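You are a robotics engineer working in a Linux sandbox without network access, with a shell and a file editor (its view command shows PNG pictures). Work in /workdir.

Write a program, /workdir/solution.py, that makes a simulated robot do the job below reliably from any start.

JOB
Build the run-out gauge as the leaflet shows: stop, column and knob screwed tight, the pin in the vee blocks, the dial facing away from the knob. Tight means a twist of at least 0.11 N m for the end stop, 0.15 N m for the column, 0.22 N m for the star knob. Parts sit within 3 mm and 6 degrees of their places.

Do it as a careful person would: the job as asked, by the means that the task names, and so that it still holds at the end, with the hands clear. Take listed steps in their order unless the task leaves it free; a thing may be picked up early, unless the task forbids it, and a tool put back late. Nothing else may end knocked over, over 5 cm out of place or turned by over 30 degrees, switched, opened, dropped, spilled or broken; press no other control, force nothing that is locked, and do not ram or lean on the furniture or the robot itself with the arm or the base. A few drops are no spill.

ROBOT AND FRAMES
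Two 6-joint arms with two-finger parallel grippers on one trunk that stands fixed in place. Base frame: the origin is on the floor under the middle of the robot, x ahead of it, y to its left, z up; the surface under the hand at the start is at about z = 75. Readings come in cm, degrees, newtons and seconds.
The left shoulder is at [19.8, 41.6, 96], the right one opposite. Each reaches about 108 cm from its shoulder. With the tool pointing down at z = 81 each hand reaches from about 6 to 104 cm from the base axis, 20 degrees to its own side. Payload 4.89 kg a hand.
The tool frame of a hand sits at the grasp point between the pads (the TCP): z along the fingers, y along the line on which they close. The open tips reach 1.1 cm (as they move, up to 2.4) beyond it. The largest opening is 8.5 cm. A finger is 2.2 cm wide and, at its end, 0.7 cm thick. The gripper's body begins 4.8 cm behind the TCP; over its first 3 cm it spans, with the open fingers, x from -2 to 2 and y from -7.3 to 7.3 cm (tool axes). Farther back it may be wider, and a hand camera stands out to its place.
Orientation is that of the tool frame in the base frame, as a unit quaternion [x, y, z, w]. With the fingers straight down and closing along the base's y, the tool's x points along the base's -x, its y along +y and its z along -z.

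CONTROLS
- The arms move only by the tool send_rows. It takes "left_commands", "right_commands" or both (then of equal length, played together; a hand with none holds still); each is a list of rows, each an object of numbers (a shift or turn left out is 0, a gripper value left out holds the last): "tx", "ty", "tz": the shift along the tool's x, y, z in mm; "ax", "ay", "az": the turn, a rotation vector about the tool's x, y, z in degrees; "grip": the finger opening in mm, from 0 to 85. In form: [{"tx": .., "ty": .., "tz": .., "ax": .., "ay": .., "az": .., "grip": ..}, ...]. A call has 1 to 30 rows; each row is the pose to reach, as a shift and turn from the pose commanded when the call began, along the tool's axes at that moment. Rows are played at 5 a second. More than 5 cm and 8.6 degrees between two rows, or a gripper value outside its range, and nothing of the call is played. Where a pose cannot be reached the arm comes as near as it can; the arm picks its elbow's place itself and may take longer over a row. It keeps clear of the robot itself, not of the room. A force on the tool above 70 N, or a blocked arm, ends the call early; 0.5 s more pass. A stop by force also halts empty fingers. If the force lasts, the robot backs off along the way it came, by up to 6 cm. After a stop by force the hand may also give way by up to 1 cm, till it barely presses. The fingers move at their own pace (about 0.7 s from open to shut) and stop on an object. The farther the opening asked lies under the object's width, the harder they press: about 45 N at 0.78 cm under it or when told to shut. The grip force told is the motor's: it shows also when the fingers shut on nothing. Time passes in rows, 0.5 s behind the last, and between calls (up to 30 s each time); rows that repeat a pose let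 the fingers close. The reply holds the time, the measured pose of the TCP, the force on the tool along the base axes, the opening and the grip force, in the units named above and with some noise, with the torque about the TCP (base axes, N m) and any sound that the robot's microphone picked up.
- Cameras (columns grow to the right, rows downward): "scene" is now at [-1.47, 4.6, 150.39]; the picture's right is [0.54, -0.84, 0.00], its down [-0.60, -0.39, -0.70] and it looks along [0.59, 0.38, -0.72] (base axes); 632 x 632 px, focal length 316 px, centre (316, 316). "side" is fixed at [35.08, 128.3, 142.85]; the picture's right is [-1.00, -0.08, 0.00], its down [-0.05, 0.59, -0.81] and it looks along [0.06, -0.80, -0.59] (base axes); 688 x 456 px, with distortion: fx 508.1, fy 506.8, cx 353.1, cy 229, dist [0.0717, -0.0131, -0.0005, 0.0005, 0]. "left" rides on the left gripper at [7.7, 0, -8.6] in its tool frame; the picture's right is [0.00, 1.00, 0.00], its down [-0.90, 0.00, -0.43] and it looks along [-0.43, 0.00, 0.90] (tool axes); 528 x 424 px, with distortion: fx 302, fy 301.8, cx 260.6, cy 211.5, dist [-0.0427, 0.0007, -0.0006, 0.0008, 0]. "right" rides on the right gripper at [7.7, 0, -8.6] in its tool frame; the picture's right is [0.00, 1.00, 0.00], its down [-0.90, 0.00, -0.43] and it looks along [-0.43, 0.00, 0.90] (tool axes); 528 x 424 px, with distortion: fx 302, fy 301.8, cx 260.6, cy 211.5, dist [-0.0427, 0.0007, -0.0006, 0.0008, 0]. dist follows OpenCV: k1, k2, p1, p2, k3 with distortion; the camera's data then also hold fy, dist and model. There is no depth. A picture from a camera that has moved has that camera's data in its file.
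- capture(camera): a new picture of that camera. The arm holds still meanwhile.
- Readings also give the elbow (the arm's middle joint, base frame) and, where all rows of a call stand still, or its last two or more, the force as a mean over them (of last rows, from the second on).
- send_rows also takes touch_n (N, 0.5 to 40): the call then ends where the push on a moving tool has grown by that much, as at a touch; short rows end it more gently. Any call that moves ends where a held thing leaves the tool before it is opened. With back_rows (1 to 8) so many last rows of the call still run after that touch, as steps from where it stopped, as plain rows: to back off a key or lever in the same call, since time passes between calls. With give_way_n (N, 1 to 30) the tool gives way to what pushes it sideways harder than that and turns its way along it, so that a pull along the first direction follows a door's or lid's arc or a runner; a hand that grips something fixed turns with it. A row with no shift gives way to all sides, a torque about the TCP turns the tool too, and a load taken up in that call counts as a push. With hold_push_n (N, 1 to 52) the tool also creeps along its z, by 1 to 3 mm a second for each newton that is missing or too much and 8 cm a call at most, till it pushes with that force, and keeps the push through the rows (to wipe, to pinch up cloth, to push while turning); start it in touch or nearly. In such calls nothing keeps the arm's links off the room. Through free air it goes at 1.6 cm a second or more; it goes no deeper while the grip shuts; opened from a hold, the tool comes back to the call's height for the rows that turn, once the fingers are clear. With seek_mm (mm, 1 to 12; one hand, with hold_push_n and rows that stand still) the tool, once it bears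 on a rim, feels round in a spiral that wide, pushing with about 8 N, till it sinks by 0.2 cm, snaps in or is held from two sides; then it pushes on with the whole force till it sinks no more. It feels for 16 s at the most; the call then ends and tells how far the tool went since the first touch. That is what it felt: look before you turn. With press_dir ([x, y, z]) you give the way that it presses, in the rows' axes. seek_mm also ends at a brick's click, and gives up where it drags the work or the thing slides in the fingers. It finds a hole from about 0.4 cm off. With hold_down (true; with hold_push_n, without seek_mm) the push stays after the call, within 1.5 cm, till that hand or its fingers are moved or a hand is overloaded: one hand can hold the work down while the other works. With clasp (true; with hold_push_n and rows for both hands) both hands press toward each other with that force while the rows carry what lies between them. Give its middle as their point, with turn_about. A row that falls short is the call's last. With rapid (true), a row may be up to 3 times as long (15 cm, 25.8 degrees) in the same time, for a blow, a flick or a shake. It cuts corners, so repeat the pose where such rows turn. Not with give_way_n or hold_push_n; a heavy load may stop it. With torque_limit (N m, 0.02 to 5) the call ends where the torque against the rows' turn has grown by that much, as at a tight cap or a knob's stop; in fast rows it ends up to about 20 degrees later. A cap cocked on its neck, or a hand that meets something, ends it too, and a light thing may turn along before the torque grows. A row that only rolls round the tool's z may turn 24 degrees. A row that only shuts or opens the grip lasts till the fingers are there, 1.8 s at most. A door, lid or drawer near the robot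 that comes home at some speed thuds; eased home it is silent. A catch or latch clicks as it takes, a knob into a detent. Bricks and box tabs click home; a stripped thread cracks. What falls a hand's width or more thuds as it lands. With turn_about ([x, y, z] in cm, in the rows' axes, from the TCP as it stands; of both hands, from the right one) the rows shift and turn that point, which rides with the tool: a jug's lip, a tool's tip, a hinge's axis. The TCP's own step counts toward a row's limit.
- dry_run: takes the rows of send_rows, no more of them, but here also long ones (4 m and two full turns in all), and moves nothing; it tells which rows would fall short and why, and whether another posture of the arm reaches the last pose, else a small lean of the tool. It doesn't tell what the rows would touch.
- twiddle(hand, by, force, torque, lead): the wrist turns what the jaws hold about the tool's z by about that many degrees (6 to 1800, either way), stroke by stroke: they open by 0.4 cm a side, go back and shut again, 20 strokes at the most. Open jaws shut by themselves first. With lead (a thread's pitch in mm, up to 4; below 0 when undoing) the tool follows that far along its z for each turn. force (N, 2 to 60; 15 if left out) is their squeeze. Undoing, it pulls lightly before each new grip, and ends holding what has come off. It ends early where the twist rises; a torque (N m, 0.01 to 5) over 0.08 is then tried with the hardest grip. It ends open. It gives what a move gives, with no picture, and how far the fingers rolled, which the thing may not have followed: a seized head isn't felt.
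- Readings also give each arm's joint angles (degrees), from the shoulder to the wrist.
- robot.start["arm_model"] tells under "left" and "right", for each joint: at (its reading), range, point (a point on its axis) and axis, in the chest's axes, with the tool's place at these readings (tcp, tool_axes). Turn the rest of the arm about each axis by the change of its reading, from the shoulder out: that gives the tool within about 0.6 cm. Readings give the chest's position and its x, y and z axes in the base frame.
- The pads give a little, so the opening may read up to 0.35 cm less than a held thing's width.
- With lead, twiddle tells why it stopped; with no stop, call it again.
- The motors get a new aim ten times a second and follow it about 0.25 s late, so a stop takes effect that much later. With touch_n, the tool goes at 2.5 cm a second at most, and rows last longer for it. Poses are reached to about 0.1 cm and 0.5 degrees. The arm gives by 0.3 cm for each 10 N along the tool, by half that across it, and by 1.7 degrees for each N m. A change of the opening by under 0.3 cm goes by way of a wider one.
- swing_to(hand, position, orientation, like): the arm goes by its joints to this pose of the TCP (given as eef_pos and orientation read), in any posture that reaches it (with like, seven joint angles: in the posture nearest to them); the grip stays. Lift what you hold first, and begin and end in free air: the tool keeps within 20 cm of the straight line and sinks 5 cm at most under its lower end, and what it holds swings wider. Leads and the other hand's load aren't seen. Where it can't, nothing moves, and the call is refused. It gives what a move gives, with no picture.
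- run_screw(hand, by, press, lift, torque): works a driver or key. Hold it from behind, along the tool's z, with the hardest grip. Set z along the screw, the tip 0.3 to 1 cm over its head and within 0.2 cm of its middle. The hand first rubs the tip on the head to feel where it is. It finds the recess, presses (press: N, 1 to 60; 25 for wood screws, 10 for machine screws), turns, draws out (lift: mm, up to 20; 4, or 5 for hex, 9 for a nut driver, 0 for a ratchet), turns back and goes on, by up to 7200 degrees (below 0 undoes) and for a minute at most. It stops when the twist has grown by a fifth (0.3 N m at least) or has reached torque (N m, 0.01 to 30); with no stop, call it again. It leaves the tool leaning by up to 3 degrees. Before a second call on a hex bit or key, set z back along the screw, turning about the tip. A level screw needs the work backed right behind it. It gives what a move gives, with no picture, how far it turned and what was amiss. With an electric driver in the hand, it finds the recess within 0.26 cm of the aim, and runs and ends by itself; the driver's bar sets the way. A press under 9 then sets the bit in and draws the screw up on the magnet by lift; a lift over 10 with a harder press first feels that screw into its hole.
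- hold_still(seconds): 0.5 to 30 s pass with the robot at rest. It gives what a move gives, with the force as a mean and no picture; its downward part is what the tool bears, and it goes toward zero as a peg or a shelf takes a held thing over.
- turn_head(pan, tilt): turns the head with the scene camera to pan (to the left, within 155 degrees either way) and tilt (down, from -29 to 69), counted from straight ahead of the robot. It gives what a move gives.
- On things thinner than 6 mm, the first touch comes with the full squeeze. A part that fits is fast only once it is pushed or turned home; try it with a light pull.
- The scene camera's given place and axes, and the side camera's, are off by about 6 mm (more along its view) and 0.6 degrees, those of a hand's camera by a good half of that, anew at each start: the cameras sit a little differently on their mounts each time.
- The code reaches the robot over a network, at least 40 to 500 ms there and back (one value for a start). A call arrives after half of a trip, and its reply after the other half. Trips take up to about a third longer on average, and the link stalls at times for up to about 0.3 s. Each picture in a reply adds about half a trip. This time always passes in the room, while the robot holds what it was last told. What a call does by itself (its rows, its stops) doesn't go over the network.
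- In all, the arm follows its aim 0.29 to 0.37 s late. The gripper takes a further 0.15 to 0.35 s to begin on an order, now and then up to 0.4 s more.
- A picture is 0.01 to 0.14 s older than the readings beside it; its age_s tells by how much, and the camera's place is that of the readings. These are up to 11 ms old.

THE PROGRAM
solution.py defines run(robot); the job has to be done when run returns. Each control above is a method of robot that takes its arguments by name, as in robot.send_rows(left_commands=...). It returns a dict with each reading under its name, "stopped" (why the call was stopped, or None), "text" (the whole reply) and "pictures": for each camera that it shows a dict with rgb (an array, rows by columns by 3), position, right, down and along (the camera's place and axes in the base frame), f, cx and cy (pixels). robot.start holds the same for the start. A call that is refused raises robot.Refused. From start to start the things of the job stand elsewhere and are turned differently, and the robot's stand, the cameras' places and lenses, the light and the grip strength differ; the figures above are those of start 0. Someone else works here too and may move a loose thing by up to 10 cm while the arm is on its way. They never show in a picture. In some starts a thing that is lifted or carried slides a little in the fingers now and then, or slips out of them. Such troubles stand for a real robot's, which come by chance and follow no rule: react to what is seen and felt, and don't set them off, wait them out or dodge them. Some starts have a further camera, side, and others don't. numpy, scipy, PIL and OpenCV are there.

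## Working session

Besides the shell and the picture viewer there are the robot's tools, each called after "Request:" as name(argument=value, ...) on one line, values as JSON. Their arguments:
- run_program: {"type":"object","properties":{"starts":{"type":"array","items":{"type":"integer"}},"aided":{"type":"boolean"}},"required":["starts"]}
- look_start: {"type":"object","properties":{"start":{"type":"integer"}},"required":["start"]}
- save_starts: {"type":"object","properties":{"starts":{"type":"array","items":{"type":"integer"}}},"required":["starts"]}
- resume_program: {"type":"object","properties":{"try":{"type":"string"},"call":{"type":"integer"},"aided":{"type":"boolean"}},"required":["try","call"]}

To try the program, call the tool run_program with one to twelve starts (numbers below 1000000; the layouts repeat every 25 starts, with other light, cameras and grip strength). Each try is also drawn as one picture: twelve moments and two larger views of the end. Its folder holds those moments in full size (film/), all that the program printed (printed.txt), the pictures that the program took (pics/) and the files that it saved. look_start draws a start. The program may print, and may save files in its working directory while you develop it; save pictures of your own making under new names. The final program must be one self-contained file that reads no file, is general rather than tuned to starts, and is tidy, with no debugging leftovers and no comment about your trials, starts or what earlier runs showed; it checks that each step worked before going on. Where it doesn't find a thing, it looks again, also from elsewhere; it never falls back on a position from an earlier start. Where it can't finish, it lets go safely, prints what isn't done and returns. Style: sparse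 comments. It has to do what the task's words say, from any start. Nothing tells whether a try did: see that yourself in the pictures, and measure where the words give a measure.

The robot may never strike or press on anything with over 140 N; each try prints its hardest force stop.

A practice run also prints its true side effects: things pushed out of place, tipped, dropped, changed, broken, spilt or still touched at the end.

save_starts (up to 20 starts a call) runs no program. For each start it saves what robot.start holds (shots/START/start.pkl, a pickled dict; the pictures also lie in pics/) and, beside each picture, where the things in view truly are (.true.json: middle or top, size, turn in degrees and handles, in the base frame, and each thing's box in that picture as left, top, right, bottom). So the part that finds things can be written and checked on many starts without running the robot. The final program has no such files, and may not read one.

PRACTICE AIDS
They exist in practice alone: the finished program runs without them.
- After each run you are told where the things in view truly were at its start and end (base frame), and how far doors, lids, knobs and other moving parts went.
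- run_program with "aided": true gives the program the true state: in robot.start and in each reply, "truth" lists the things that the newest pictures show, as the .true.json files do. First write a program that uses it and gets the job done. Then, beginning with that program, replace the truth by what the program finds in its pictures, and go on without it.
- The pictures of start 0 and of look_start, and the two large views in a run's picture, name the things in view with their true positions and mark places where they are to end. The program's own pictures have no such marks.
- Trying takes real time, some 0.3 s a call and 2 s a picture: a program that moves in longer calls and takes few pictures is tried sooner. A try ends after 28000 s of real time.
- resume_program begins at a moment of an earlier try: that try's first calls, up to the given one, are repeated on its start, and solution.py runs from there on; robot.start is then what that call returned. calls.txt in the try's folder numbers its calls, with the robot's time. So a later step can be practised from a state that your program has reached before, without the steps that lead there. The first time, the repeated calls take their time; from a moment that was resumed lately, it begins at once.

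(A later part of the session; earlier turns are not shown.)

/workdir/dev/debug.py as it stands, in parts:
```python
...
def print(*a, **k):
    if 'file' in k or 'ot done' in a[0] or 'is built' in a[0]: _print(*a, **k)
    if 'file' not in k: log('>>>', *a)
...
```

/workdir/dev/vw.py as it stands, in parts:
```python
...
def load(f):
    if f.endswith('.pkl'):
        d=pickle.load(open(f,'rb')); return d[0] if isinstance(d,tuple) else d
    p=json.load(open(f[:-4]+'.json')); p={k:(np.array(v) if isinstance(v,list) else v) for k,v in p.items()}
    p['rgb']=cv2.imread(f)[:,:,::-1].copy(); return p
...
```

```bash
cd /workdir && cat src/p4*.py src/p5*.py; cat dev/debug.py dev/stress.py
```

```text
# ---------------------------------------------------------------- one arm

class Rig:
    """The robot and its latest readings."""

    def __init__(self, robot):
        self.robot, self.now = robot, robot.start

    def call(self, control, **arguments):
        try:
            reply = getattr(self.robot, control)(**arguments)
        except self.robot.Refused as refusal:
            raise Trouble(f'{control} was refused: {refusal}')
        if 'left_eef_pos' in reply:
            self.now = reply
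        return reply

    def picture(self, camera):
        self.call('hold_still', seconds=.5)
        return self.call('capture', camera=camera)['pictures'][camera]


class Hand:
    def __init__(self, rig, side):
        self.rig, self.side, self.root = rig, side, root_of(side)
        self.mount = np.eye(4)
        self.calibrated = self.parked = False
        self.part = self.grip = self.grasp = None
        self.unreached = []

    def reading(self, name):
        return np.array(self.rig.now[f'{self.side}_{name}'])

    @property
    def pose(self):
        return frame(self.reading('eef_pos'), Rotation.from_quat(self.reading('orientation')).as_matrix())

    @property
    def gap(self):
        return float(self.reading('finger_gap'))

    def holds(self, grip):
        return -.4 < self.gap - grip.width < .3

    def failed_near(self, T):
        return any(distance(T, P) < 9 and turn_between(T, P) < 25 for P in self.unreached)

    def strain(self, T):
        return strain(self.side, T) + 15 * self.failed_near(T)

    def send(self, rows, **options):
        self.parked = False
        return self.rig.call('send_rows', **{f'{self.side}_commands': rows}, **options)['stopped']

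    def follow(self, poses, opening=None, **options):
        """Plays the poses as rows and tells why the arm stopped early, if it did."""
        start, rows = self.pose, []
        for k, T in enumerate(poses):
            step = inv(start) @ T
            row = dict(zip(('tx', 'ty', 'tz', 'ax', 'ay', 'az'), np.r_[step[:3, 3] * 10, rotvec(step[:3, :3])].tolist()))
            rows.append(row if opening is None else dict(row, grip=float(opening * 10)))
            if len(rows) == 30 or turn_between(start, T) > 165 or k == len(poses) - 1:
                stopped = self.send(rows, **options)
                if stopped:
                    return stopped
                start, rows = T, []
        return None

    def line(self, goal, step=1.5, **options):
        return self.follow(straight(self.pose, goal, step), **options)

    def settle(self, goal, tolerance=.04):
        for _ in range(5):
            error = self.pose[:3, 3] - goal[:3, 3]
            if norm(error * [1, 1, .6]) < tolerance and turn_between(self.pose, goal) < .4:
                break
            stopped = self.follow(straight(self.pose, goal, .8) + [goal])
            if stopped:
                raise Trouble(stopped)

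    def set_opening(self, opening):
        self.send([{'grip': float(np.clip(opening, 0, OPEN) * 10)}] * 2)

    def look(self):
        picture = self.rig.picture(self.side)
        q, limbs = joints(self.side, self.pose), []
        if q is not None:
            links = np.r_[[self.root - 18 * Z, self.root], posture(self.side, q)[1][:4]]
            limbs = np.vstack([np.linspace(a, b, 9) for a, b in zip(links, links[1:])])
        if self.part:
            self.part.pose = self.pose @ self.grasp
        return View(picture, self.pose, self.gap, self.mount, limbs)


# ---------------------------------------------------------------- moving about the table and looking at it

WALL = np.mgrid[-70:150:4, 0:1, 0:70:4].reshape(3, -1).T
WORK_AREA = np.mgrid[-46:32:1.5, -48:0:1.5, 0:1].reshape(3, -1).T
TABLE_DEPTH, HEADROOM = 80.0, 10.3


class Bench:
    def __init__(self, robot):
        self.rig = Rig(robot)
        self.hands = [Hand(self.rig, side) for side in SIDES]
        self.base = Thing('base', BASE, 'green', sway=45)
        self.holder = Thing('parts holder', HOLDER, 'wood')
        self.leaflet = Thing('leaflet', LEAFLET, 'print', least=.05, sway=8)
        self.parts = kit()
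        self.edges = {}

    def part(self, name):
        return next(part for part in self.parts if part.name == name)

    def known(self, *without):
        things = [self.base, self.holder, self.leaflet] + self.parts
        return [t for t in things if t.pose is not None and t not in without]

    def loose(self):
        held = [hand.part for hand in self.hands]
        return [part for part in self.parts if not part.fitted and part not in held]

    def cloud(self, *without):
        return np.vstack([self.wall()] + [apply(t.pose, t.shape.cloud) for t in self.known(*without)])

    def wall(self):
        """Points on the wall that the table stands against."""
        if not self.edges:
            return np.zeros((0, 3))
        (normal, offset), middle = self.edges['front'], self.leaflet.pose[:3, 3]
        return apply(frame(middle + (offset - TABLE_DEPTH - middle @ normal) * normal, rot(Z, heading(normal) + 90)), WALL)

    def seat_of(self, part):
        """The part's place, following the hole that takes it."""
        seat = self.base.pose @ part.seat
        if part.mate and part.mate[0].fitted:
            mate, hole = part.mate
            seat = shifted(seat, (apply(mate.pose, hole) - apply(self.base.pose @ mate.seat, hole)) * [1, 1, 0])
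        return seat

    def hands_for(self, point):
        """The hands, the one better placed to work at this point first."""
        return sorted(self.hands, key=lambda hand: abs(level_gap(point, hand.root) - 52) + 12 * hand.parked)

    def way(self, hand, goal, opening=None):
        cloud, gap = self.cloud(hand.part), max(hand.gap, opening or 0)
        load = (hand.part.shape, hand.grasp) if hand.part else None
        return route(hand.side, hand.pose, goal, lambda T: clearance(hand.side, T, gap, cloud, load))

    def drive(self, hand, way, opening=None):
        step, turn = (2.4, 6) if hand.part else (4.5, 8)
        stopped = hand.follow([T for stretch in way for T in paced(stretch, step, turn) + [stretch[-1]]], opening)
        if stopped:
            raise Trouble(stopped)
        if distance(hand.pose, way[-1][-1]) > 1.5 or turn_between(hand.pose, way[-1][-1]) > 8:
            hand.unreached.append(way[-1][-1])
            raise FellShort('the arm fell short')

    def travel(self, hand, goal, opening=None):
        """Takes a hand to a pose, with the other one parked; false where no way leads there."""
        way = self.way(hand, goal, opening)
        if way is None:
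            return False
        for other in self.hands:
            if other is not hand:
                self.park(other)
        self.drive(hand, way, opening)
        return True

    def go(self, hand, goal, opening=None):
        if not self.travel(hand, goal, opening):
            raise Trouble(f'no way is clear for the {hand.side} arm')

    def park(self, hand):
        if not hand.parked:
            self.drive(hand, self.way_home(hand))
            hand.parked = True

    def way_home(self, hand):
        """The way to the parking place. A hand that is hemmed in first edges out toward more room."""
        for _ in range(8):
            way = self.way(hand, MIRROR[hand.side] @ PARKED @ MIRROR[hand.side])
            if way:
                return way
            cloud, start = self.cloud(hand.part), hand.pose
            steps = [start[:3, :3] @ -Z, Z, *circle(1, 0, n=8), *circle(.7, .7, n=8)]
            rooms = np.array([[clearance(hand.side, shifted(start, k * step), hand.gap, cloud) for k in (1, 2, 3)] for step in steps])
            hand.line(shifted(start, 3 * steps[(2 * rooms.min(1) + rooms[:, -1]).argmax()]), .5, touch_n=8)
        raise Trouble(f'the {hand.side} arm is hemmed in')

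    def park_both(self):
        for hand in self.hands:
            self.park(hand)

    def viewpoints(self, hand, target, dist, yaw=None, elevation=65, lean=0, of=None):
        """Tool poses that show the target, the nearest to the wished-for one first."""
        yaw = heading(target - hand.root) if yaw is None else yaw
        cloud, load = self.cloud(hand.part), hand.part and (hand.part.shape, hand.grasp)
        patch = target + np.r_[[.3 * Z], circle(2, .5, n=6)]
        screens = [(t.shape, inv(t.pose)) for t in self.known(hand.part, of) if t.shape.radius > 8]
        options = []
        for turn, dip, farther in product(range(-180, 180, 15), range(25, 90, 10), (1, 1.25, 1.6)):
            R = pointing_down(yaw + turn, 90 - LENS_PITCH - dip + lean)
            eye = target - pointing_down(yaw + turn, 90 - dip)[:, 2] * dist * farther
            T = frame(eye - R @ LENS, R)
            if in_range(joints(hand.side, T)) and gripper(hand.gap if hand.part else OPEN).lowest(T) > TABLE + HEADROOM:
                hidden = np.any([shape.hides(apply(to, patch), apply(to, eye)) for shape, to in screens] or [[False]], axis=0)
                if not hidden[0]:
                    options.append((abs(turn) / 30 + abs(dip - elevation) / 12 + 4 * farther + 10 * hidden.mean(), T))
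        for _, T in sorted(options, key=lambda o: o[0]):
            if not hand.failed_near(T) and clearance(hand.side, T, OPEN, cloud, load) > 2.2:
                yield T

    def look_at(self, hand, target, dist, **wishes):
        for _, T in zip(range(6), self.viewpoints(hand, target, dist, **wishes)):
            with suppress(FellShort):
                if self.travel(hand, T, None if hand.part else OPEN):
                    return self.look(hand)
        return None

    def look(self, hand):
        view = hand.look()
        view.balance(apply(self.leaflet.pose, WORK_AREA), self.known())
        return view

    def sights(self, views, *without):
        return [(view, view.depths(self.known(*without, *self.loose()))) for view in views]
# ---- development logging
import pickle, time, traceback
np.set_printoptions(suppress=True, precision=2, linewidth=200)
_log = open('log.txt', 'w'); _S = {'n': 0, 'rig': None, 'f': None, 'calls': 0, 'cpu': time.process_time()}
def log(*a):
    t = _S['rig'].now.get('t', 0) if _S['rig'] else 0
    print('%4d %6.0f' % (_S['calls'], t), *a, file=_log, flush=True)
def _p(T):
    return None if T is None else '(%.2f %.2f %.2f y%.1f t%.1f)' % (*T[:3, 3], heading(T[:3, 0]), angle_between(T[:3, 2], Z))
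def _wrap(cls, name, before=None, after=None):
    old = getattr(cls, name)
    def new(self, *a, **k):
        c = before(self, *a, **k) if before else None
        r = old(self, *a, **k)
        if after: after(self, c, r, *a, **k)
        return r
    setattr(cls, name, new)
def _truth(name, near):
    L = [t for t in _S.get('truth', []) if t['name'].endswith(name)]
    if not L or near is None: return ''
    t = min(L, key=lambda t: norm(np.subtract(t['centre'], near)))
    return 'TRUE c%s z%s y%.0f t%.0f d%s' % (t['centre'], t['foot_top_z'], t['yaw'], t['tilt'], near - t['centre'])
def _call(self, c, r, control, **k):
    _S['rig'] = self; _S['calls'] += 1
    if control == 'capture': _S['truth'] = r.get('truth', [])
    opts = {a: (np.round(b, 2).tolist() if a == 'press_dir' else b) for a, b in k.items() if 'commands' not in a}
    if r.get('stopped') or control == 'twiddle' or any(a in k for a in ('touch_n', 'seek_mm', 'torque_limit', 'hold_push_n')):
        s = k.get('hand') or ('left' if 'left_commands' in k else 'right')
        log('   ', control, opts, '|', (r.get('stopped') or '').split('; the comm')[0].replace('the force on the tool changed by as much as was asked', 'TOUCH').replace(' hand)', ')').replace('stopped in ', ''), '| pos', r[s + '_eef_pos'], 'F', r[s + '_ft_force'], 'M', r[s + '_moment'], 'gap', r[s + '_finger_gap'])
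        if control == 'twiddle' or 'seek_mm' in k: log('      TEXT', ' '.join(l for l in r['text'].split('\n') if not l.startswith(('left_', 'right_', 'chest', 'head', 't:', 'truth', 'stopped', 'left joints', 'right joints')))[:300])
    elif 'sound' in r.get('text', '').lower() or 'thud' in r.get('text', '').lower():
        log('    SOUND', [l for l in r['text'].split('\n') if 'ound' in l or 'thud' in l][:2])
_wrap(Rig, 'call', None, _call)
_wrap(View, '__init__', lambda s, picture, tool=None, gap=None, *a: _S.update(picture=picture, gap=gap))
def _look(self, c, v, hand):
    _S['n'] += 1; v.n = _S['n']
    pic = dict(_S['picture']); pic['rgb'] = cv2.imencode('.png', pic['rgb'])[1]
    pickle.dump((pic, v.tool, _S['gap'], hand.mount, [(t.name, t.pose, getattr(t, 'fitted', 0)) for t in [self.base, self.holder, self.leaflet] + self.parts],
                 _S.get('truth'), v.table, hand.side, hand.part and hand.part.name, self.edges), open('v%03d.pkl' % v.n, 'wb'))
    log('  view', v.n, hand.side, _p(v.tool))
_wrap(Bench, 'look', None, _look)
def _near(self, c, r, thing, views, radius, rest=None):
    sc, T = r
    log('  nearby', thing.name, 'r', radius, 'score %.2f %.2f' % (sc, 0 if T is None else rate(self.sights(views, thing), thing.shape, thing.tint, T, least_seen=.15)[0]), _p(c), '->', _p(T), _truth(thing.name, None if T is None else apply(T, thing.shape.centre)))
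_wrap(Finder, 'nearby', lambda s, t, *a: t.pose, _near)
_wrap(Finder, 'sweep', None, lambda s, c, r, thing, views, *a: log('  sweep', thing.name, [getattr(v, 'n', 0) for v in views], ['%.2f %s' % (a, _p(b)) for a, b in sorted(r, key=lambda f: -f[0])[:3]]))
_wrap(Finder, 'over_seat', None, lambda s, c, r, thing, views: log('  over_seat', thing.name, '%.2f' % r[0], _p(r[1])))
_wrap(Finder, 'inspect', None, lambda s, c, r, thing, point, rests: log('  inspect', thing.name, point, bool(r), _p(thing.pose)))
_wrap(Fitter, 'check_base', None, lambda s, c, r, hand, view: log('  base score %.2f' % rate(s.sights([view], s.base), BASE, 'green', s.base.pose, least_seen=.05)[0], 'exposure %.2f' % exposure(s.sights([view], s.base), BASE, s.base.pose), r))
_wrap(Finder, 'calibrate', None, lambda s, c, r, hand, *a: log('CAL', hand.side, len(r), hand.mount[:3, 3], rotvec(hand.mount[:3, :3]), _p(s.base.pose)))
_wrap(Finder, 'survey', None, lambda s, c, r: [log('FOUND', t.name, _p(t.pose)) for t in [s.base, s.holder, s.leaflet] + s.parts])
_wrap(Finder, 'move_base', lambda s, T: log('  base', _p(s.base.pose), '->', _p(T)))
_wrap(Fitter, 'fit_part', lambda s, p: log('==== PART', p.name, _p(p.pose), 'seat', _p(s.seat_of(p)), 'cpu %.0f' % (time.process_time() - _S['cpu'])))
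def _choose(s, c, r, part):
    pl = r[0]
    log('  plan', pl.hand.side, 'grip', [g is pl.grip for g in part.grips + [part.foot]].index(True), 'tilt %.0f' % angle_between(pl.pick[:3, 2], -Z), _p(pl.pick), 'seat' if r[1] else 'STOPOVER', _p(pl.target))
_wrap(Planner, 'choose', None, _choose)
_wrap(Fitter, 'take', None, lambda s, c, r, part, plan: log('  took', part.name, 'gap %.2f' % plan.hand.gap, 'F', plan.hand.reading('ft_force'), 'grip', plan.hand.reading('gripper_force')))
def _load(s, c, r, hand, view, *a):
    d = inv(c) @ hand.grasp
    log('  load', apply(hand.grasp, hand.grip.point) - apply(c, hand.grip.point), 'turn %.1f' % turn_between(c, hand.grasp), 'gap %.2f' % hand.gap,
        'score %.2f' % rate(s.sights([view], hand.part), hand.part.shape, hand.part.tint, view.tool @ hand.grasp)[0],
        _truth(hand.part.name, apply(view.tool @ hand.grasp, hand.part.shape.centre)))
_wrap(Fitter, 'check_load', lambda s, h, *a: h.grasp, _load)
_wrap(Fitter, 'lower', None, lambda s, c, r, hand, h: log('  lowered', _p(hand.pose @ hand.grasp), 'short %.2f' % (hand.pose[2, 3] - h - 1.3)))
_wrap(Fitter, 'feel_in', None, lambda s, c, r, *a: log('  felt %.2f' % r))
_wrap(Fitter, 'check_mate', lambda s, m, v: m.pose, lambda s, c, r, m, v: log('  mate', _p(c), '->', _p(m.pose), _truth(m.name, apply(m.pose, m.shape.centre))))
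_wrap(Fitter, 'insert', None, lambda s, c, r, hand, turn: log('  inserted', _p(hand.pose @ hand.grasp), 'seat', _p(s.seat_of(hand.part))))
def _conf(s, c, r, part, views, *a):
    log('  confirm', part.name, [v.n for v in views], 'score %.2f' % (rate(s.sights(views, part), part.shape, part.tint, part.pose if r is None else r, least_seen=.15)[0]), _p(part.pose), '->', _p(r), _truth(part.name, apply(part.pose if r is None else r, part.shape.centre)))
_wrap(Finder, 'confirm', None, _conf)
_wrap(Planner, 'plan_stroke', None, lambda s, c, r, part, *a: log('  stroke', r[0].hand.side, 'tilt %.0f' % angle_between(r[0].pick[:3, 2], -Z), _p(r[0].pick), '->', _p(r[0].target)))
_wrap(Fitter, 'review', lambda s: log('==== REVIEW'), lambda s, c, r: log('  review', r, s.dial_error(s.parts[-1]) if s.parts[-1].pose is not None else ''))
_print = print
def print(*a, **k):
    if 'file' in k or 'ot done' in a[0] or 'is built' in a[0]: _print(*a, **k)
    if 'file' not in k: log('>>>', *a)
_run = run
def run(robot):
    try: _run(robot)
    except Exception:
        log(traceback.format_exc()); _print('EXCEPTION', traceback.format_exc()[-200:])
    log('END cpu %.0f' % (time.process_time() - _S['cpu']))
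# dev only: lets carried parts fall now and then
import random
_dropped = set()
_drive = Bench.drive
def _drive_drop(self, hand, way, opening=None):
    part = hand.part
    if part and part.name not in _dropped and len(_dropped) < 4 and random.random() < .27:
        poses = [T for stretch in way for T in paced(stretch, 2.4, 6) + [stretch[-1]]]
        if len(poses) > 7:
            _dropped.add(part.name)
            k = random.randrange(1, len(poses) - 2)
            part_ = poses[:k + 5]
            first = max(0, len(part_) - 20)
            if first: hand.follow(part_[:first])
            start, rows = hand.pose, []
            for j, T in enumerate(part_[first:], first):
                step = inv(start) @ T
                row = dict(zip(('tx', 'ty', 'tz', 'ax', 'ay', 'az'), np.r_[step[:3, 3] * 10, rotvec(step[:3, :3])].tolist()))
                rows.append(dict(row, grip=float(hand.gap * 10 + 10)) if j >= k else row)
            hand.send(rows)
            hand.set_opening(0)
            log('>>> INJECTED drop', part.name, _p(poses[k]))
            raise Trouble('the held thing left the tool')
    return _drive(self, hand, way, opening)
Bench.drive = _drive_drop
```

```bash
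cd /workdir && grep -n "==== PART dial" runs/023_start32/log.txt; awk '/==== PART dial/{f=1} f' runs/023_start32/log.txt | grep -E "stroke|>>>|confirm dial|plan|CAL|REVIEW|review" | cut -c1-200
```

```text
317: 378   1048 ==== PART dial indicator (35.92 17.69 75.00 y42.0 t0.0) seat (41.16 48.29 87.41 y-154.9 t90.0) cpu 42
415: 530   1315 ==== PART dial indicator (41.00 47.96 87.10 y-157.9 t90.0) seat (41.40 48.29 87.10 y-155.4 t90.0) cpu 61
 378   1048   plan right grip 0 tilt 45 (35.40 18.26 77.47 y-48.0 t135.0) seat (41.09 49.77 87.41 y-19.9 t90.0)
 411   1108 CAL right 10 [ 0.11 -0.27 -0.29] [ 0.49  0.28 -0.44] (42.85 44.73 74.70 y-154.2 t0.0)
 412   1112 >>> With the dial indicator: the arm fell short.
 418   1120   plan right grip 0 tilt 45 (35.19 18.19 77.47 y128.7 t135.0) seat (40.37 49.75 87.10 y25.8 t90.0)
 421   1130   plan right grip 0 tilt 45 (35.15 18.46 77.47 y132.5 t135.0) seat (40.37 49.75 87.10 y25.8 t90.0)
 441   1170   confirm dial indicator [78] score 0.60 (40.26 49.88 87.10 y25.8 t90.0) -> (40.16 50.02 87.10 y26.5 t90.0) 
 441   1170   stroke left tilt 0 (40.61 49.16 89.62 y-154.2 t180.0) -> (41.40 49.45 87.10 y-64.2 t90.0)
 446   1187   confirm dial indicator [79] score 0.55 (40.26 49.88 87.10 y25.8 t90.0) -> (40.51 49.74 87.10 y25.9 t90.0) 
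 446   1187   stroke left tilt 0 (40.86 49.02 89.62 y-154.1 t180.0) -> (40.09 48.68 87.10 y115.9 t90.0)
 460   1211   confirm dial indicator [80] score 0.53 (40.08 48.72 87.10 y115.9 t90.0) -> (40.09 48.71 87.10 y116.0 t90.0) 
 460   1211   stroke left tilt 0 (40.80 49.07 89.62 y-64.1 t180.0) -> (40.52 48.30 87.10 y160.8 t90.0)
 463   1215   confirm dial indicator [81] score 0.51 (40.08 48.72 87.10 y115.9 t90.0) -> (40.09 48.71 87.10 y115.7 t90.0) 
 463   1215   stroke left tilt 0 (40.81 49.06 89.62 y-64.3 t180.0) -> (40.52 48.30 87.10 y160.8 t90.0)
 473   1232   confirm dial indicator [82] score 0.56 (40.52 48.29 87.10 y160.8 t90.0) -> (40.51 48.25 87.10 y161.3 t90.0) 
 473   1232   stroke left tilt 0 (40.79 49.04 89.62 y-19.2 t180.0) -> (40.82 48.25 87.10 y-176.7 t90.0)
 476   1235   confirm dial indicator [83] score 0.56 (40.52 48.29 87.10 y160.8 t90.0) -> (40.51 48.28 87.10 y161.1 t90.0) 
 476   1235   stroke left tilt 0 (40.77 49.04 89.62 y-18.9 t180.0) -> (40.81 48.24 87.10 y-176.6 t90.0)
 485   1249   confirm dial indicator [84] score 0.64 (40.82 48.24 87.10 y-176.6 t90.0) -> (40.83 48.22 87.10 y-177.2 t90.0) 
 485   1249   stroke left tilt 0 (40.78 49.04 89.62 y3.4 t180.0) -> (40.97 48.27 87.10 y-165.4 t90.0)
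 488   1252   confirm dial indicator [85] score 0.54 (40.82 48.24 87.10 y-176.6 t90.0) -> (40.78 48.22 87.10 y-176.6 t90.0) 
 488   1252   stroke left tilt 0 (40.73 49.02 89.62 y3.4 t180.0) -> (40.95 48.26 87.10 y-165.4 t90.0)
 499   1268   confirm dial indicator [86] score 0.58 (40.93 48.28 87.10 y-165.4 t90.0) -> (40.97 48.23 87.10 y-165.0 t90.0) 
 499   1268   stroke left tilt 0 (40.73 49.06 89.62 y-165.4 t180.0) -> (41.11 48.33 87.10 y-154.2 t90.0)
 503   1276   confirm dial indicator [87] score 0.50 (40.93 48.28 87.10 y-165.4 t90.0) -> (41.22 48.29 87.10 y-165.5 t90.0) 
 503   1276   stroke left tilt 0 (41.02 49.06 89.62 y-165.5 t180.0) -> (41.11 48.33 87.10 y-154.2 t90.0)
 518   1298   confirm dial indicator [88] score 0.62 (41.12 48.29 87.10 y-154.2 t90.0) -> (41.17 48.27 87.10 y-154.3 t90.0) 
 518   1298 >>> The dial indicator is in place.
 518   1298 ==== REVIEW
 530   1315   confirm dial indicator [89, 90, 91, 92] score 0.23 (41.41 48.25 87.10 y-155.4 t90.0) -> (41.00 47.96 87.10 y-157.9 t90.0) 
 530   1315 >>> The dial indicator needs another go.
 530   1315   review False (np.float64(2.5363511585861147), array([0.36, 0.31, 0.  ]), np.float64(3.4223334462023574))
 530   1315   stroke left tilt 0 (40.70 48.70 89.62 y-157.9 t180.0) -> (41.40 48.29 87.10 y-155.4 t90.0)
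 533   1323   confirm dial indicator [93] score 0.54 (41.00 47.96 87.10 y-157.9 t90.0) -> (41.14 48.26 87.10 y-154.4 t90.0) 
 533   1323   stroke left tilt 0 (40.79 48.98 89.62 y-154.4 t180.0) -> (41.40 48.29 87.10 y-155.4 t90.0)
 545   1340   confirm dial indicator [94] score 0.63 (41.41 48.31 87.10 y-155.4 t90.0) -> (41.45 48.37 87.10 y-155.3 t90.0) 
 545   1340 >>> The dial indicator is in place.
 545   1340 ==== REVIEW
 557   1358   confirm dial indicator [95, 96, 97, 98] score 0.23 (41.41 48.26 87.10 y-155.2 t90.0) -> (41.33 48.20 87.10 y-156.0 t90.0) 
 557   1358   review True (np.float64(0.7771488260007402), array([0.06, 0.04, 0.  ]), np.float64(0.5485164208300277))
 558   1366 >>> The gauge is built.
```

```bash
cd /workdir && awk '/==== PART dial/{f=1} f' runs/023_start33/log.txt | grep -E "stroke|>>>|plan|CAL|TOUCH|inspect|nearby" | cut -c1-220 | head -70
```

```text
 358   1067   stroke right tilt 45 (74.28 17.48 78.06 y-60.0 t135.0) -> (77.45 11.99 75.30 y-146.9 t0.0)
 390   1130 CAL right 10 [0.03 0.06 0.15] [-0.13 -0.16 -0.08] (53.53 45.60 75.13 y93.0 t0.0)
 394   1140   nearby dial indicator r 1.2 score 0.41 0.41 (73.45 18.92 75.30 y-146.9 t0.0) -> (73.41 19.20 75.30 y-52.6 t0.0) 
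 394   1140   nearby dial indicator r 7.5 score 0.39 0.39 (73.45 18.92 75.30 y-146.9 t0.0) -> (73.45 19.19 75.30 y-147.0 t0.0) 
 394   1140   nearby dial indicator r 7.5 score 0.39 0.39 (73.45 18.92 75.30 y-146.9 t0.0) -> (73.45 19.19 75.30 y-147.0 t0.0) 
 394   1140   nearby dial indicator r 7.5 score 0.39 0.39 (73.45 18.92 75.30 y-146.9 t0.0) -> (73.45 19.19 75.30 y-147.0 t0.0) 
 394   1140   nearby dial indicator r 7.5 score 0.39 0.39 (73.45 18.92 75.30 y-146.9 t0.0) -> (73.45 19.19 75.30 y-147.0 t0.0) 
 394   1140   stroke right tilt 45 (68.63 14.80 78.00 y-120.0 t135.0) -> (73.41 11.20 75.30 y-52.6 t0.0)
 397   1157   nearby dial indicator r 1.2 score 0.50 0.50 (73.41 19.20 75.30 y-52.6 t0.0) -> (73.73 19.22 75.30 y135.2 t0.0) 
 397   1157   stroke right tilt 45 (74.56 17.78 78.56 y-60.0 t135.0) -> (73.73 11.22 75.30 y135.2 t0.0)
 400   1173   nearby dial indicator r 1.2 score 0.40 0.40 (73.73 19.22 75.30 y135.2 t0.0) -> (73.43 19.17 75.30 y-132.5 t0.0) 
 400   1173   nearby dial indicator r 7.5 score 0.41 0.41 (73.73 19.22 75.30 y135.2 t0.0) -> (73.44 19.17 75.30 y-92.0 t0.0) 
 400   1173   nearby dial indicator r 7.5 score 0.26 0.26 (73.73 19.22 75.30 y135.2 t0.0) -> (73.42 19.19 75.30 y131.6 t0.0) 
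 400   1173   nearby dial indicator r 7.5 score 0.26 0.26 (73.73 19.22 75.30 y135.2 t0.0) -> (73.42 19.19 75.30 y131.6 t0.0) 
 400   1173   nearby dial indicator r 7.5 score 0.26 0.26 (73.73 19.22 75.30 y135.2 t0.0) -> (73.42 19.19 75.30 y131.6 t0.0) 
 400   1173 >>> With the dial indicator: there is no room to work on it.
 409   1207   inspect dial indicator [73.43 19.17 75.3 ] True (73.42 18.87 75.30 y-56.1 t0.0)
 409   1207   stroke left tilt 30 (68.08 15.89 78.15 y-165.0 t150.0) -> (65.42 18.87 75.30 y-56.1 t0.0)
 412   1231   stroke left tilt 30 (68.08 15.89 78.15 y-165.0 t150.0) -> (65.42 18.87 75.30 y-56.1 t0.0)
 414   1245     send_rows {'touch_n': 8} | row 14 (left): TOUCH | pos [67.16, 15.64, 79.66] F [-0.3, -0.1, 0.1] M [0.01, 0.01, -0.01] gap 2.18
 415   1246 >>> With the dial indicator: the fingers met something.
 421   1254   inspect dial indicator [73.42 18.87 75.3 ] True (73.51 18.93 75.30 y-56.5 t0.0)
 421   1254   stroke left tilt 45 (67.65 15.84 77.99 y15.0 t135.0) -> (65.51 18.93 75.30 y-56.5 t0.0)
 425   1283   stroke left tilt 45 (67.65 15.84 77.99 y15.0 t135.0) -> (65.51 18.93 75.30 y-56.5 t0.0)
 427   1297     send_rows {'touch_n': 8} | row 13 (left): TOUCH | pos [66.93, 15.58, 78.88] F [0.5, -0.3, 0.0] M [0.02, -0.01, 0.02] gap 2.1
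 428   1298 >>> With the dial indicator: the fingers met something.
 435   1311   inspect dial indicator [73.51 18.93 75.3 ] True (73.68 18.95 75.30 y-56.9 t0.0)
 435   1311   stroke left tilt 45 (67.86 15.57 77.93 y30.0 t135.0) -> (69.68 12.02 75.30 y-56.9 t0.0)
 439   1339   stroke left tilt 45 (67.86 15.57 77.93 y30.0 t135.0) -> (69.68 12.02 75.30 y-56.9 t0.0)
 441   1353     send_rows {'touch_n': 8} | row 13 (left): TOUCH | pos [67.32, 15.16, 78.6] F [0.8, -0.3, -0.7] M [0.06, -0.04, -0.02] gap 1.75
 442   1355 >>> With the dial indicator: the fingers met something.
 449   1367   inspect dial indicator [73.68 18.95 75.3 ] True (73.80 18.99 75.30 y-56.2 t0.0)
 449   1367   stroke right tilt 60 (74.84 17.19 78.28 y120.0 t120.0) -> (73.80 10.99 75.30 y-56.2 t0.0)
 455   1407   nearby dial indicator r 1.2 score 0.47 0.47 (73.80 18.99 75.30 y-56.2 t0.0) -> (73.88 18.97 75.30 y-55.8 t0.0) 
 455   1407   stroke right tilt 60 (74.92 17.17 78.28 y120.0 t120.0) -> (73.88 10.97 75.30 y-55.8 t0.0)
 468   1444   inspect dial indicator [73.88 10.97 75.3 ] True (73.06 13.94 75.00 y-59.6 t0.0)
 468   1444   plan left grip 1 tilt 45 (72.87 13.20 77.47 y75.4 t135.0) STOPOVER (55.74 67.54 75.00 y60.0 t0.0)
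 474   1472   nearby dial indicator r 1.2 score 0.40 0.40 (73.06 13.94 75.00 y-59.6 t0.0) -> (72.94 13.86 75.00 y-58.2 t0.0) 
 474   1472   nearby dial indicator r 7.5 score 0.40 0.40 (73.06 13.94 75.00 y-59.6 t0.0) -> (72.94 13.86 75.00 y-58.2 t0.0) 
 474   1472   nearby dial indicator r 7.5 score 0.40 0.40 (73.06 13.94 75.00 y-59.6 t0.0) -> (72.94 13.86 75.00 y-58.2 t0.0) 
 474   1472   nearby dial indicator r 7.5 score 0.40 0.40 (73.06 13.94 75.00 y-59.6 t0.0) -> (72.94 13.86 75.00 y-58.2 t0.0) 
 474   1472   nearby dial indicator r 7.5 score 0.40 0.40 (73.06 13.94 75.00 y-59.6 t0.0) -> (72.94 13.86 75.00 y-58.2 t0.0) 
 474   1472   plan left grip 1 tilt 45 (72.76 13.12 77.47 y76.8 t135.0) STOPOVER (55.74 67.54 75.00 y60.0 t0.0)
 490   1509     send_rows {'touch_n': 3.5} | row 7 (left): TOUCH | pos [56.74, 67.74, 77.68] F [-0.1, 0.1, 0.4] M [0.0, -0.01, 0.01] gap 4.36
 494   1514   nearby dial indicator r 0.5 score 0.46 0.46 (55.82 67.56 75.00 y60.0 t0.0) -> (55.85 67.58 75.00 y59.0 t0.0) 
 494   1514   plan left grip 0 tilt 45 (55.19 67.97 77.47 y-31.0 t135.0) seat (58.00 46.68 87.53 y18.0 t90.0)
 497   1521   nearby dial indicator r 1.2 score 0.57 0.57 (55.85 67.58 75.00 y59.0 t0.0) -> (55.81 67.57 75.00 y53.0 t0.0) 
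 497   1521   plan left grip 0 tilt 45 (55.20 68.03 77.47 y-37.0 t135.0) seat (58.00 46.68 87.53 y18.0 t90.0)
 511   1551     send_rows {'touch_n': 3.5} | row 6 (left): TOUCH | pos [58.77, 44.08, 88.28] F [0.7, 1.2, 1.0] M [0.04, 0.01, 0.0] gap 4.4
 515   1557   stroke left tilt 0 (58.24 45.77 90.05 y-162.0 t180.0) -> (57.52 45.81 87.53 y93.0 t90.0)
 518   1562   stroke left tilt 0 (58.12 45.77 90.05 y-162.1 t180.0) -> (57.52 45.81 87.53 y93.0 t90.0)
 530   1583 >>> The dial indicator is in place.
 544   1611 >>> The gauge is built.
```

```bash
cd /workdir && ls runs/023_start33 | head -20; ls runs/023_start33/film; grep FOUND runs/023_start33/log.txt; awk '/==== PART dial/{f=1} f' runs/023_start33/log.txt | grep -E "view|TOUCH|stroke" | sed -n 1,50p | cut -c1-160; cat dev/show.py; python3 - <<'E'
import json,glob
f=glob.glob('shots/8/pics/*scene*.true.json')
print(f)
for t in json.load(open(f[0])): print({k:t[k] for k in t if k in('name','centre','yaw','size')})
E
```

```text
calls.txt
film
film.png
log.txt
pics
printed.txt
solution.py
v001.pkl
v002.pkl
v003.pkl
v004.pkl
v005.pkl
v006.pkl
v007.pkl
v008.pkl
v009.pkl
v010.pkl
v011.pkl
v012.pkl
v013.pkl
00_0s.png
01_24s.png
02_60s.png
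03_88s.png
04_143s.png
05_178s.png
06_493s.png
07_619s.png
08_763s.png
09_1024s.png
10_1438s.png
11_1611s.png
  83    152 FOUND base (53.46 45.58 74.98 y93.0 t0.0)
  83    152 FOUND parts holder (52.38 9.26 75.00 y-87.7 t0.0)
  83    152 FOUND leaflet (76.70 37.70 75.00 y-88.2 t0.0)
  83    152 FOUND end stop (56.86 58.87 75.00 y-2.0 t0.0)
  83    152 FOUND column (62.13 60.36 75.00 y33.8 t0.0)
  83    152 FOUND guide rod (52.17 14.76 75.40 y-87.7 t0.0)
  83    152 FOUND vee block (43.17 69.74 75.00 y15.1 t0.0)
  83    152 FOUND vee block (52.74 69.80 75.00 y8.1 t0.0)
  83    152 FOUND setting pin (41.31 58.83 75.60 y106.0 t90.0)
  83    152 FOUND thick spacer (41.22 36.79 75.00 y-0.7 t0.0)
  83    152 FOUND thin spacer (40.12 47.67 75.00 y0.4 t0.0)
  83    152 FOUND gauge arm (56.38 81.04 75.00 y-92.1 t0.0)
  83    152 FOUND washer (52.36 9.96 80.20 y-87.7 t0.0)
  83    152 FOUND star knob (57.71 25.13 75.00 y55.9 t0.0)
  83    152 FOUND stem bush (45.31 1.03 75.00 y1.3 t0.0)
  83    152 FOUND dial indicator (73.45 18.92 75.30 y-146.9 t0.0)
 358   1067   stroke right tilt 45 (74.28 17.48 78.06 y-60.0 t135.0) -> (77.45 11.99 75.30 y-146.9 t0.0)
 363   1100   view 66 right (47.28 34.49 101.42 y-118.4 t170.6)
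 366   1104   view 67 right (55.69 38.40 89.63 y-103.4 t160.2)
 369   1108   view 68 right (43.14 43.87 89.48 y-168.6 t160.5)
 372   1110   view 69 right (45.50 42.17 94.63 y-163.4 t160.5)
 375   1114   view 70 right (45.98 44.16 89.77 y-168.2 t160.5)
 378   1117   view 71 right (51.80 38.96 89.51 y-118.7 t160.5)
 381   1121   view 72 right (56.23 38.53 89.64 y-68.4 t160.6)
 384   1124   view 73 right (50.63 40.17 90.81 y-88.1 t170.5)
 387   1127   view 74 right (58.34 38.44 89.71 y-83.9 t160.5)
 390   1130   view 75 right (53.73 36.03 96.33 y-88.1 t170.3)
 394   1140   view 76 right (76.67 12.97 83.38 y-60.2 t135.4)
 394   1140   stroke right tilt 45 (68.63 14.80 78.00 y-120.0 t135.0) -> (73.41 11.20 75.30 y-52.6 t0.0)
 397   1157   view 77 right (66.01 10.38 82.80 y-119.8 t135.0)
 397   1157   stroke right tilt 45 (74.56 17.78 78.56 y-60.0 t135.0) -> (73.73 11.22 75.30 y135.2 t0.0)
 400   1173   view 78 right (77.01 13.85 83.47 y-60.0 t134.8)
 406   1205   view 79 left (71.85 9.96 90.35 y-98.7 t157.6)
 409   1207   view 80 left (71.32 10.62 90.63 y-103.5 t157.6)
 409   1207   stroke left tilt 30 (68.08 15.89 78.15 y-165.0 t150.0) -> (65.42 18.87 75.30 y-56.1 t0.0)
 412   1231   view 81 left (65.02 15.28 84.34 y-165.1 t150.0)
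 412   1231   stroke left tilt 30 (68.08 15.89 78.15 y-165.0 t150.0) -> (65.42 18.87 75.30 y-56.1 t0.0)
 414   1245     send_rows {'touch_n': 8} | row 14 (left): TOUCH | pos [67.16, 15.64, 79.66] F [-0.3, -0.1, 0.1] M [0.01, 0.01, -0.01] gap 2.18
 418   1251   view 82 left (72.35 12.61 92.02 y-98.9 t167.3)
 421   1254   view 83 left (71.16 10.20 90.92 y-103.8 t157.6)
 421   1254   stroke left tilt 45 (67.65 15.84 77.99 y15.0 t135.0) -> (65.51 18.93 75.30 y-56.5 t0.0)
 425   1283   view 84 left (62.83 14.39 82.86 y14.9 t135.2)
 425   1283   stroke left tilt 45 (67.65 15.84 77.99 y15.0 t135.0) -> (65.51 18.93 75.30 y-56.5 t0.0)
 427   1297     send_rows {'touch_n': 8} | row 13 (left): TOUCH | pos [66.93, 15.58, 78.88] F [0.5, -0.3, 0.0] M [0.02, -0.01, 0.02] gap 2.1
 432   1308   view 85 left (72.59 12.56 92.10 y-98.8 t167.3)
 435   1311   view 86 left (72.17 12.67 92.11 y-103.9 t167.3)
 435   1311   stroke left tilt 45 (67.86 15.57 77.93 y30.0 t135.0) -> (69.68 12.02 75.30 y-56.9 t0.0)
 439   1339   view 87 left (63.58 13.15 82.89 y30.5 t134.9)
 439   1339   stroke left tilt 45 (67.86 15.57 77.93 y30.0 t135.0) -> (69.68 12.02 75.30 y-56.9 t0.0)
 441   1353     send_rows {'touch_n': 8} | row 13 (left): TOUCH | pos [67.32, 15.16, 78.6] F [0.8, -0.3, -0.7] M [0.06, -0.04, -0.02] gap 1.75
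 446   1364   view 88 left (72.68 12.54 92.19 y-98.7 t167.2)
 449   1367   view 89 left (72.13 12.73 92.05 y-103.9 t167.7)
 449   1367   stroke right tilt 60 (74.84 17.19 78.28 y120.0 t120.0) -> (73.80 10.99 75.30 y-56.2 t0.0)
 455   1407   view 90 right (77.67 11.91 81.99 y120.2 t120.0)
 455   1407   stroke right tilt 60 (74.92 17.17 78.28 y120.0 t120.0) -> (73.88 10.97 75.30 y-55.8 t0.0)
 465   1439   view 91 right (73.26 7.75 87.33 y-102.5 t167.5)
 468   1444   view 92 right (70.25 10.95 92.67 y178.4 t177.2)
 474   1472   view 93 left (71.52 8.57 82.33 y75.5 t134.8)
 487   1504   view 94 left (56.71 67.89 79.41 y-165.3 t135.0)
 490   1509     send_rows {'touch_n': 3.5} | row 7 (left): TOUCH | pos [56.74, 67.74, 77.68] F [-0.1, 0.1, 0.4] M [0.0, -0.01, 0.01] gap 4.36
 494   1514   view 95 left (61.58 68.64 82.60 y-170.9 t135.5)
 497   1521   view 96 left (51.01 70.51 82.50 y-31.2 t134.8)
 505   1537   view 97 left (58.82 44.28 94.60 y-72.8 t135.1)
 511   1551     send_rows {'touch_n': 3.5} | row 6 (left): TOUCH | pos [58.77, 44.08, 88.28] F [0.7, 1.2, 1.0] M [0.04, 0.01, 0.0] gap 4.4
 515   1557   view 98 left (60.22 39.21 94.97 y-71.1 t135.0)
 515   1557   stroke left tilt 0 (58.24 45.77 90.05 y-162.0 t180.0) -> (57.52 45.81 87.53 y93.0 t90.0)
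# show.py RUN n n n ... [-z] : views with overlays of the believed poses
exec(open('/workdir/dev/lib.py').read())
run_=sys.argv[1]; ns=[int(a) for a in sys.argv[2:] if a[0]!='-']; ims=[]
for n in ns:
    v=lv(glob.glob(f'/workdir/runs/*{run_}/v{n:03d}.pkl')[0]); f=bench_at(v)
    z='-z' in sys.argv; k=3 if z else 1 if len(ns)>4 else 2
    im=overlay(v,[] if '-r' in sys.argv else [(t.shape,t.pose) for t in f.known(f.leaflet)],k,flip=False)
    if z: im=im[90*k:350*k,130*k:390*k]
    im=np.ascontiguousarray(im[::-1,::-1]); cv2.putText(im,str(n),(5,20),0,.7,(255,255,0),2); ims.append(im)
c=min(len(ims),3 if len(ns)>4 else 2)
while len(ims)%c: ims.append(0*ims[0])
cv2.imwrite('/workdir/pics/show.png',np.vstack([np.hstack(ims[i:i+c]) for i in range(0,len(ims),c)])[...,::-1])
['shots/8/pics/000_scene.true.json']
{}
{}
```

```bash
cd /workdir && python3 dev/show.py 023_start33 76 77 78 81 84 90 && cp pics/show.png pics/show33.png; python3 - <<'E'
import json,glob
f=glob.glob('/workdir/shots/8/pics/*scene*.true.json')
d=json.load(open(f[0])); print(type(d), list(d)[:5])
for t in (d['things'] if isinstance(d,dict) and 'things' in d else []): print({k:t[k] for k in t if k in('name','centre','yaw','size')})
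E
```

```text
<class 'dict'> ['time_s', 'things']
{'name': 'gauge base', 'centre': [53.5, 45.6, 76.8], 'size': [15.0, 17.0, 3.7], 'yaw': 93.0}
{'name': 'vee block', 'centre': [52.8, 69.8, 77.1], 'size': [1.0, 3.6, 4.2], 'yaw': 9.0}
{'name': 'vee block', 'centre': [43.2, 69.7, 77.1], 'size': [1.0, 3.6, 4.2], 'yaw': 15.0}
{'name': 'setting pin', 'centre': [41.4, 58.9, 75.6], 'size': [1.2, 1.2, 4.8], 'yaw': 16.0}
{'name': 'guide rod', 'centre': [52.3, 14.7, 79.6], 'size': [1.2, 1.2, 8.5], 'yaw': -88.0}
{'name': 'thick spacer', 'centre': [41.3, 36.8, 75.7], 'size': [2.5, 2.4, 1.4], 'yaw': -146.0}
{'name': 'thin spacer', 'centre': [40.2, 47.7, 75.5], 'size': [2.5, 2.4, 1.0], 'yaw': 89.0}
{'name': 'gauge arm', 'centre': [56.5, 81.1, 75.6], 'size': [3.0, 14.0, 1.2], 'yaw': -92.0}
{'name': 'washer', 'centre': [52.4, 9.9, 80.4], 'size': [2.6, 2.5, 0.4], 'yaw': -88.0}
{'name': 'stem bush', 'centre': [45.4, 1.0, 76.0], 'size': [2.2, 2.2, 2.0], 'yaw': 85.0}
{'name': 'dial indicator', 'centre': [72.1, 18.0, 76.1], 'size': [4.4, 1.6, 9.1], 'yaw': -56.0}
{'name': 'end stop', 'centre': [56.9, 58.9, 77.1], 'size': [2.0, 2.0, 4.2], 'yaw': -164.0}
{'name': 'column', 'centre': [62.2, 60.4, 79.1], 'size': [2.4, 2.8, 8.3], 'yaw': -146.0}
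{'name': 'star knob', 'centre': [57.8, 25.1, 76.3], 'size': [3.6, 3.6, 2.7], 'yaw': -5.0}
{'name': 'parts holder', 'centre': [52.5, 9.2, 77.6], 'size': [17.0, 5.6, 5.2], 'yaw': -88.0}
{'name': 'outer plate', 'centre': [61.0, 97.4, 77.0], 'size': [7.6, 2.5, 0.4], 'yaw': 0.0}
```

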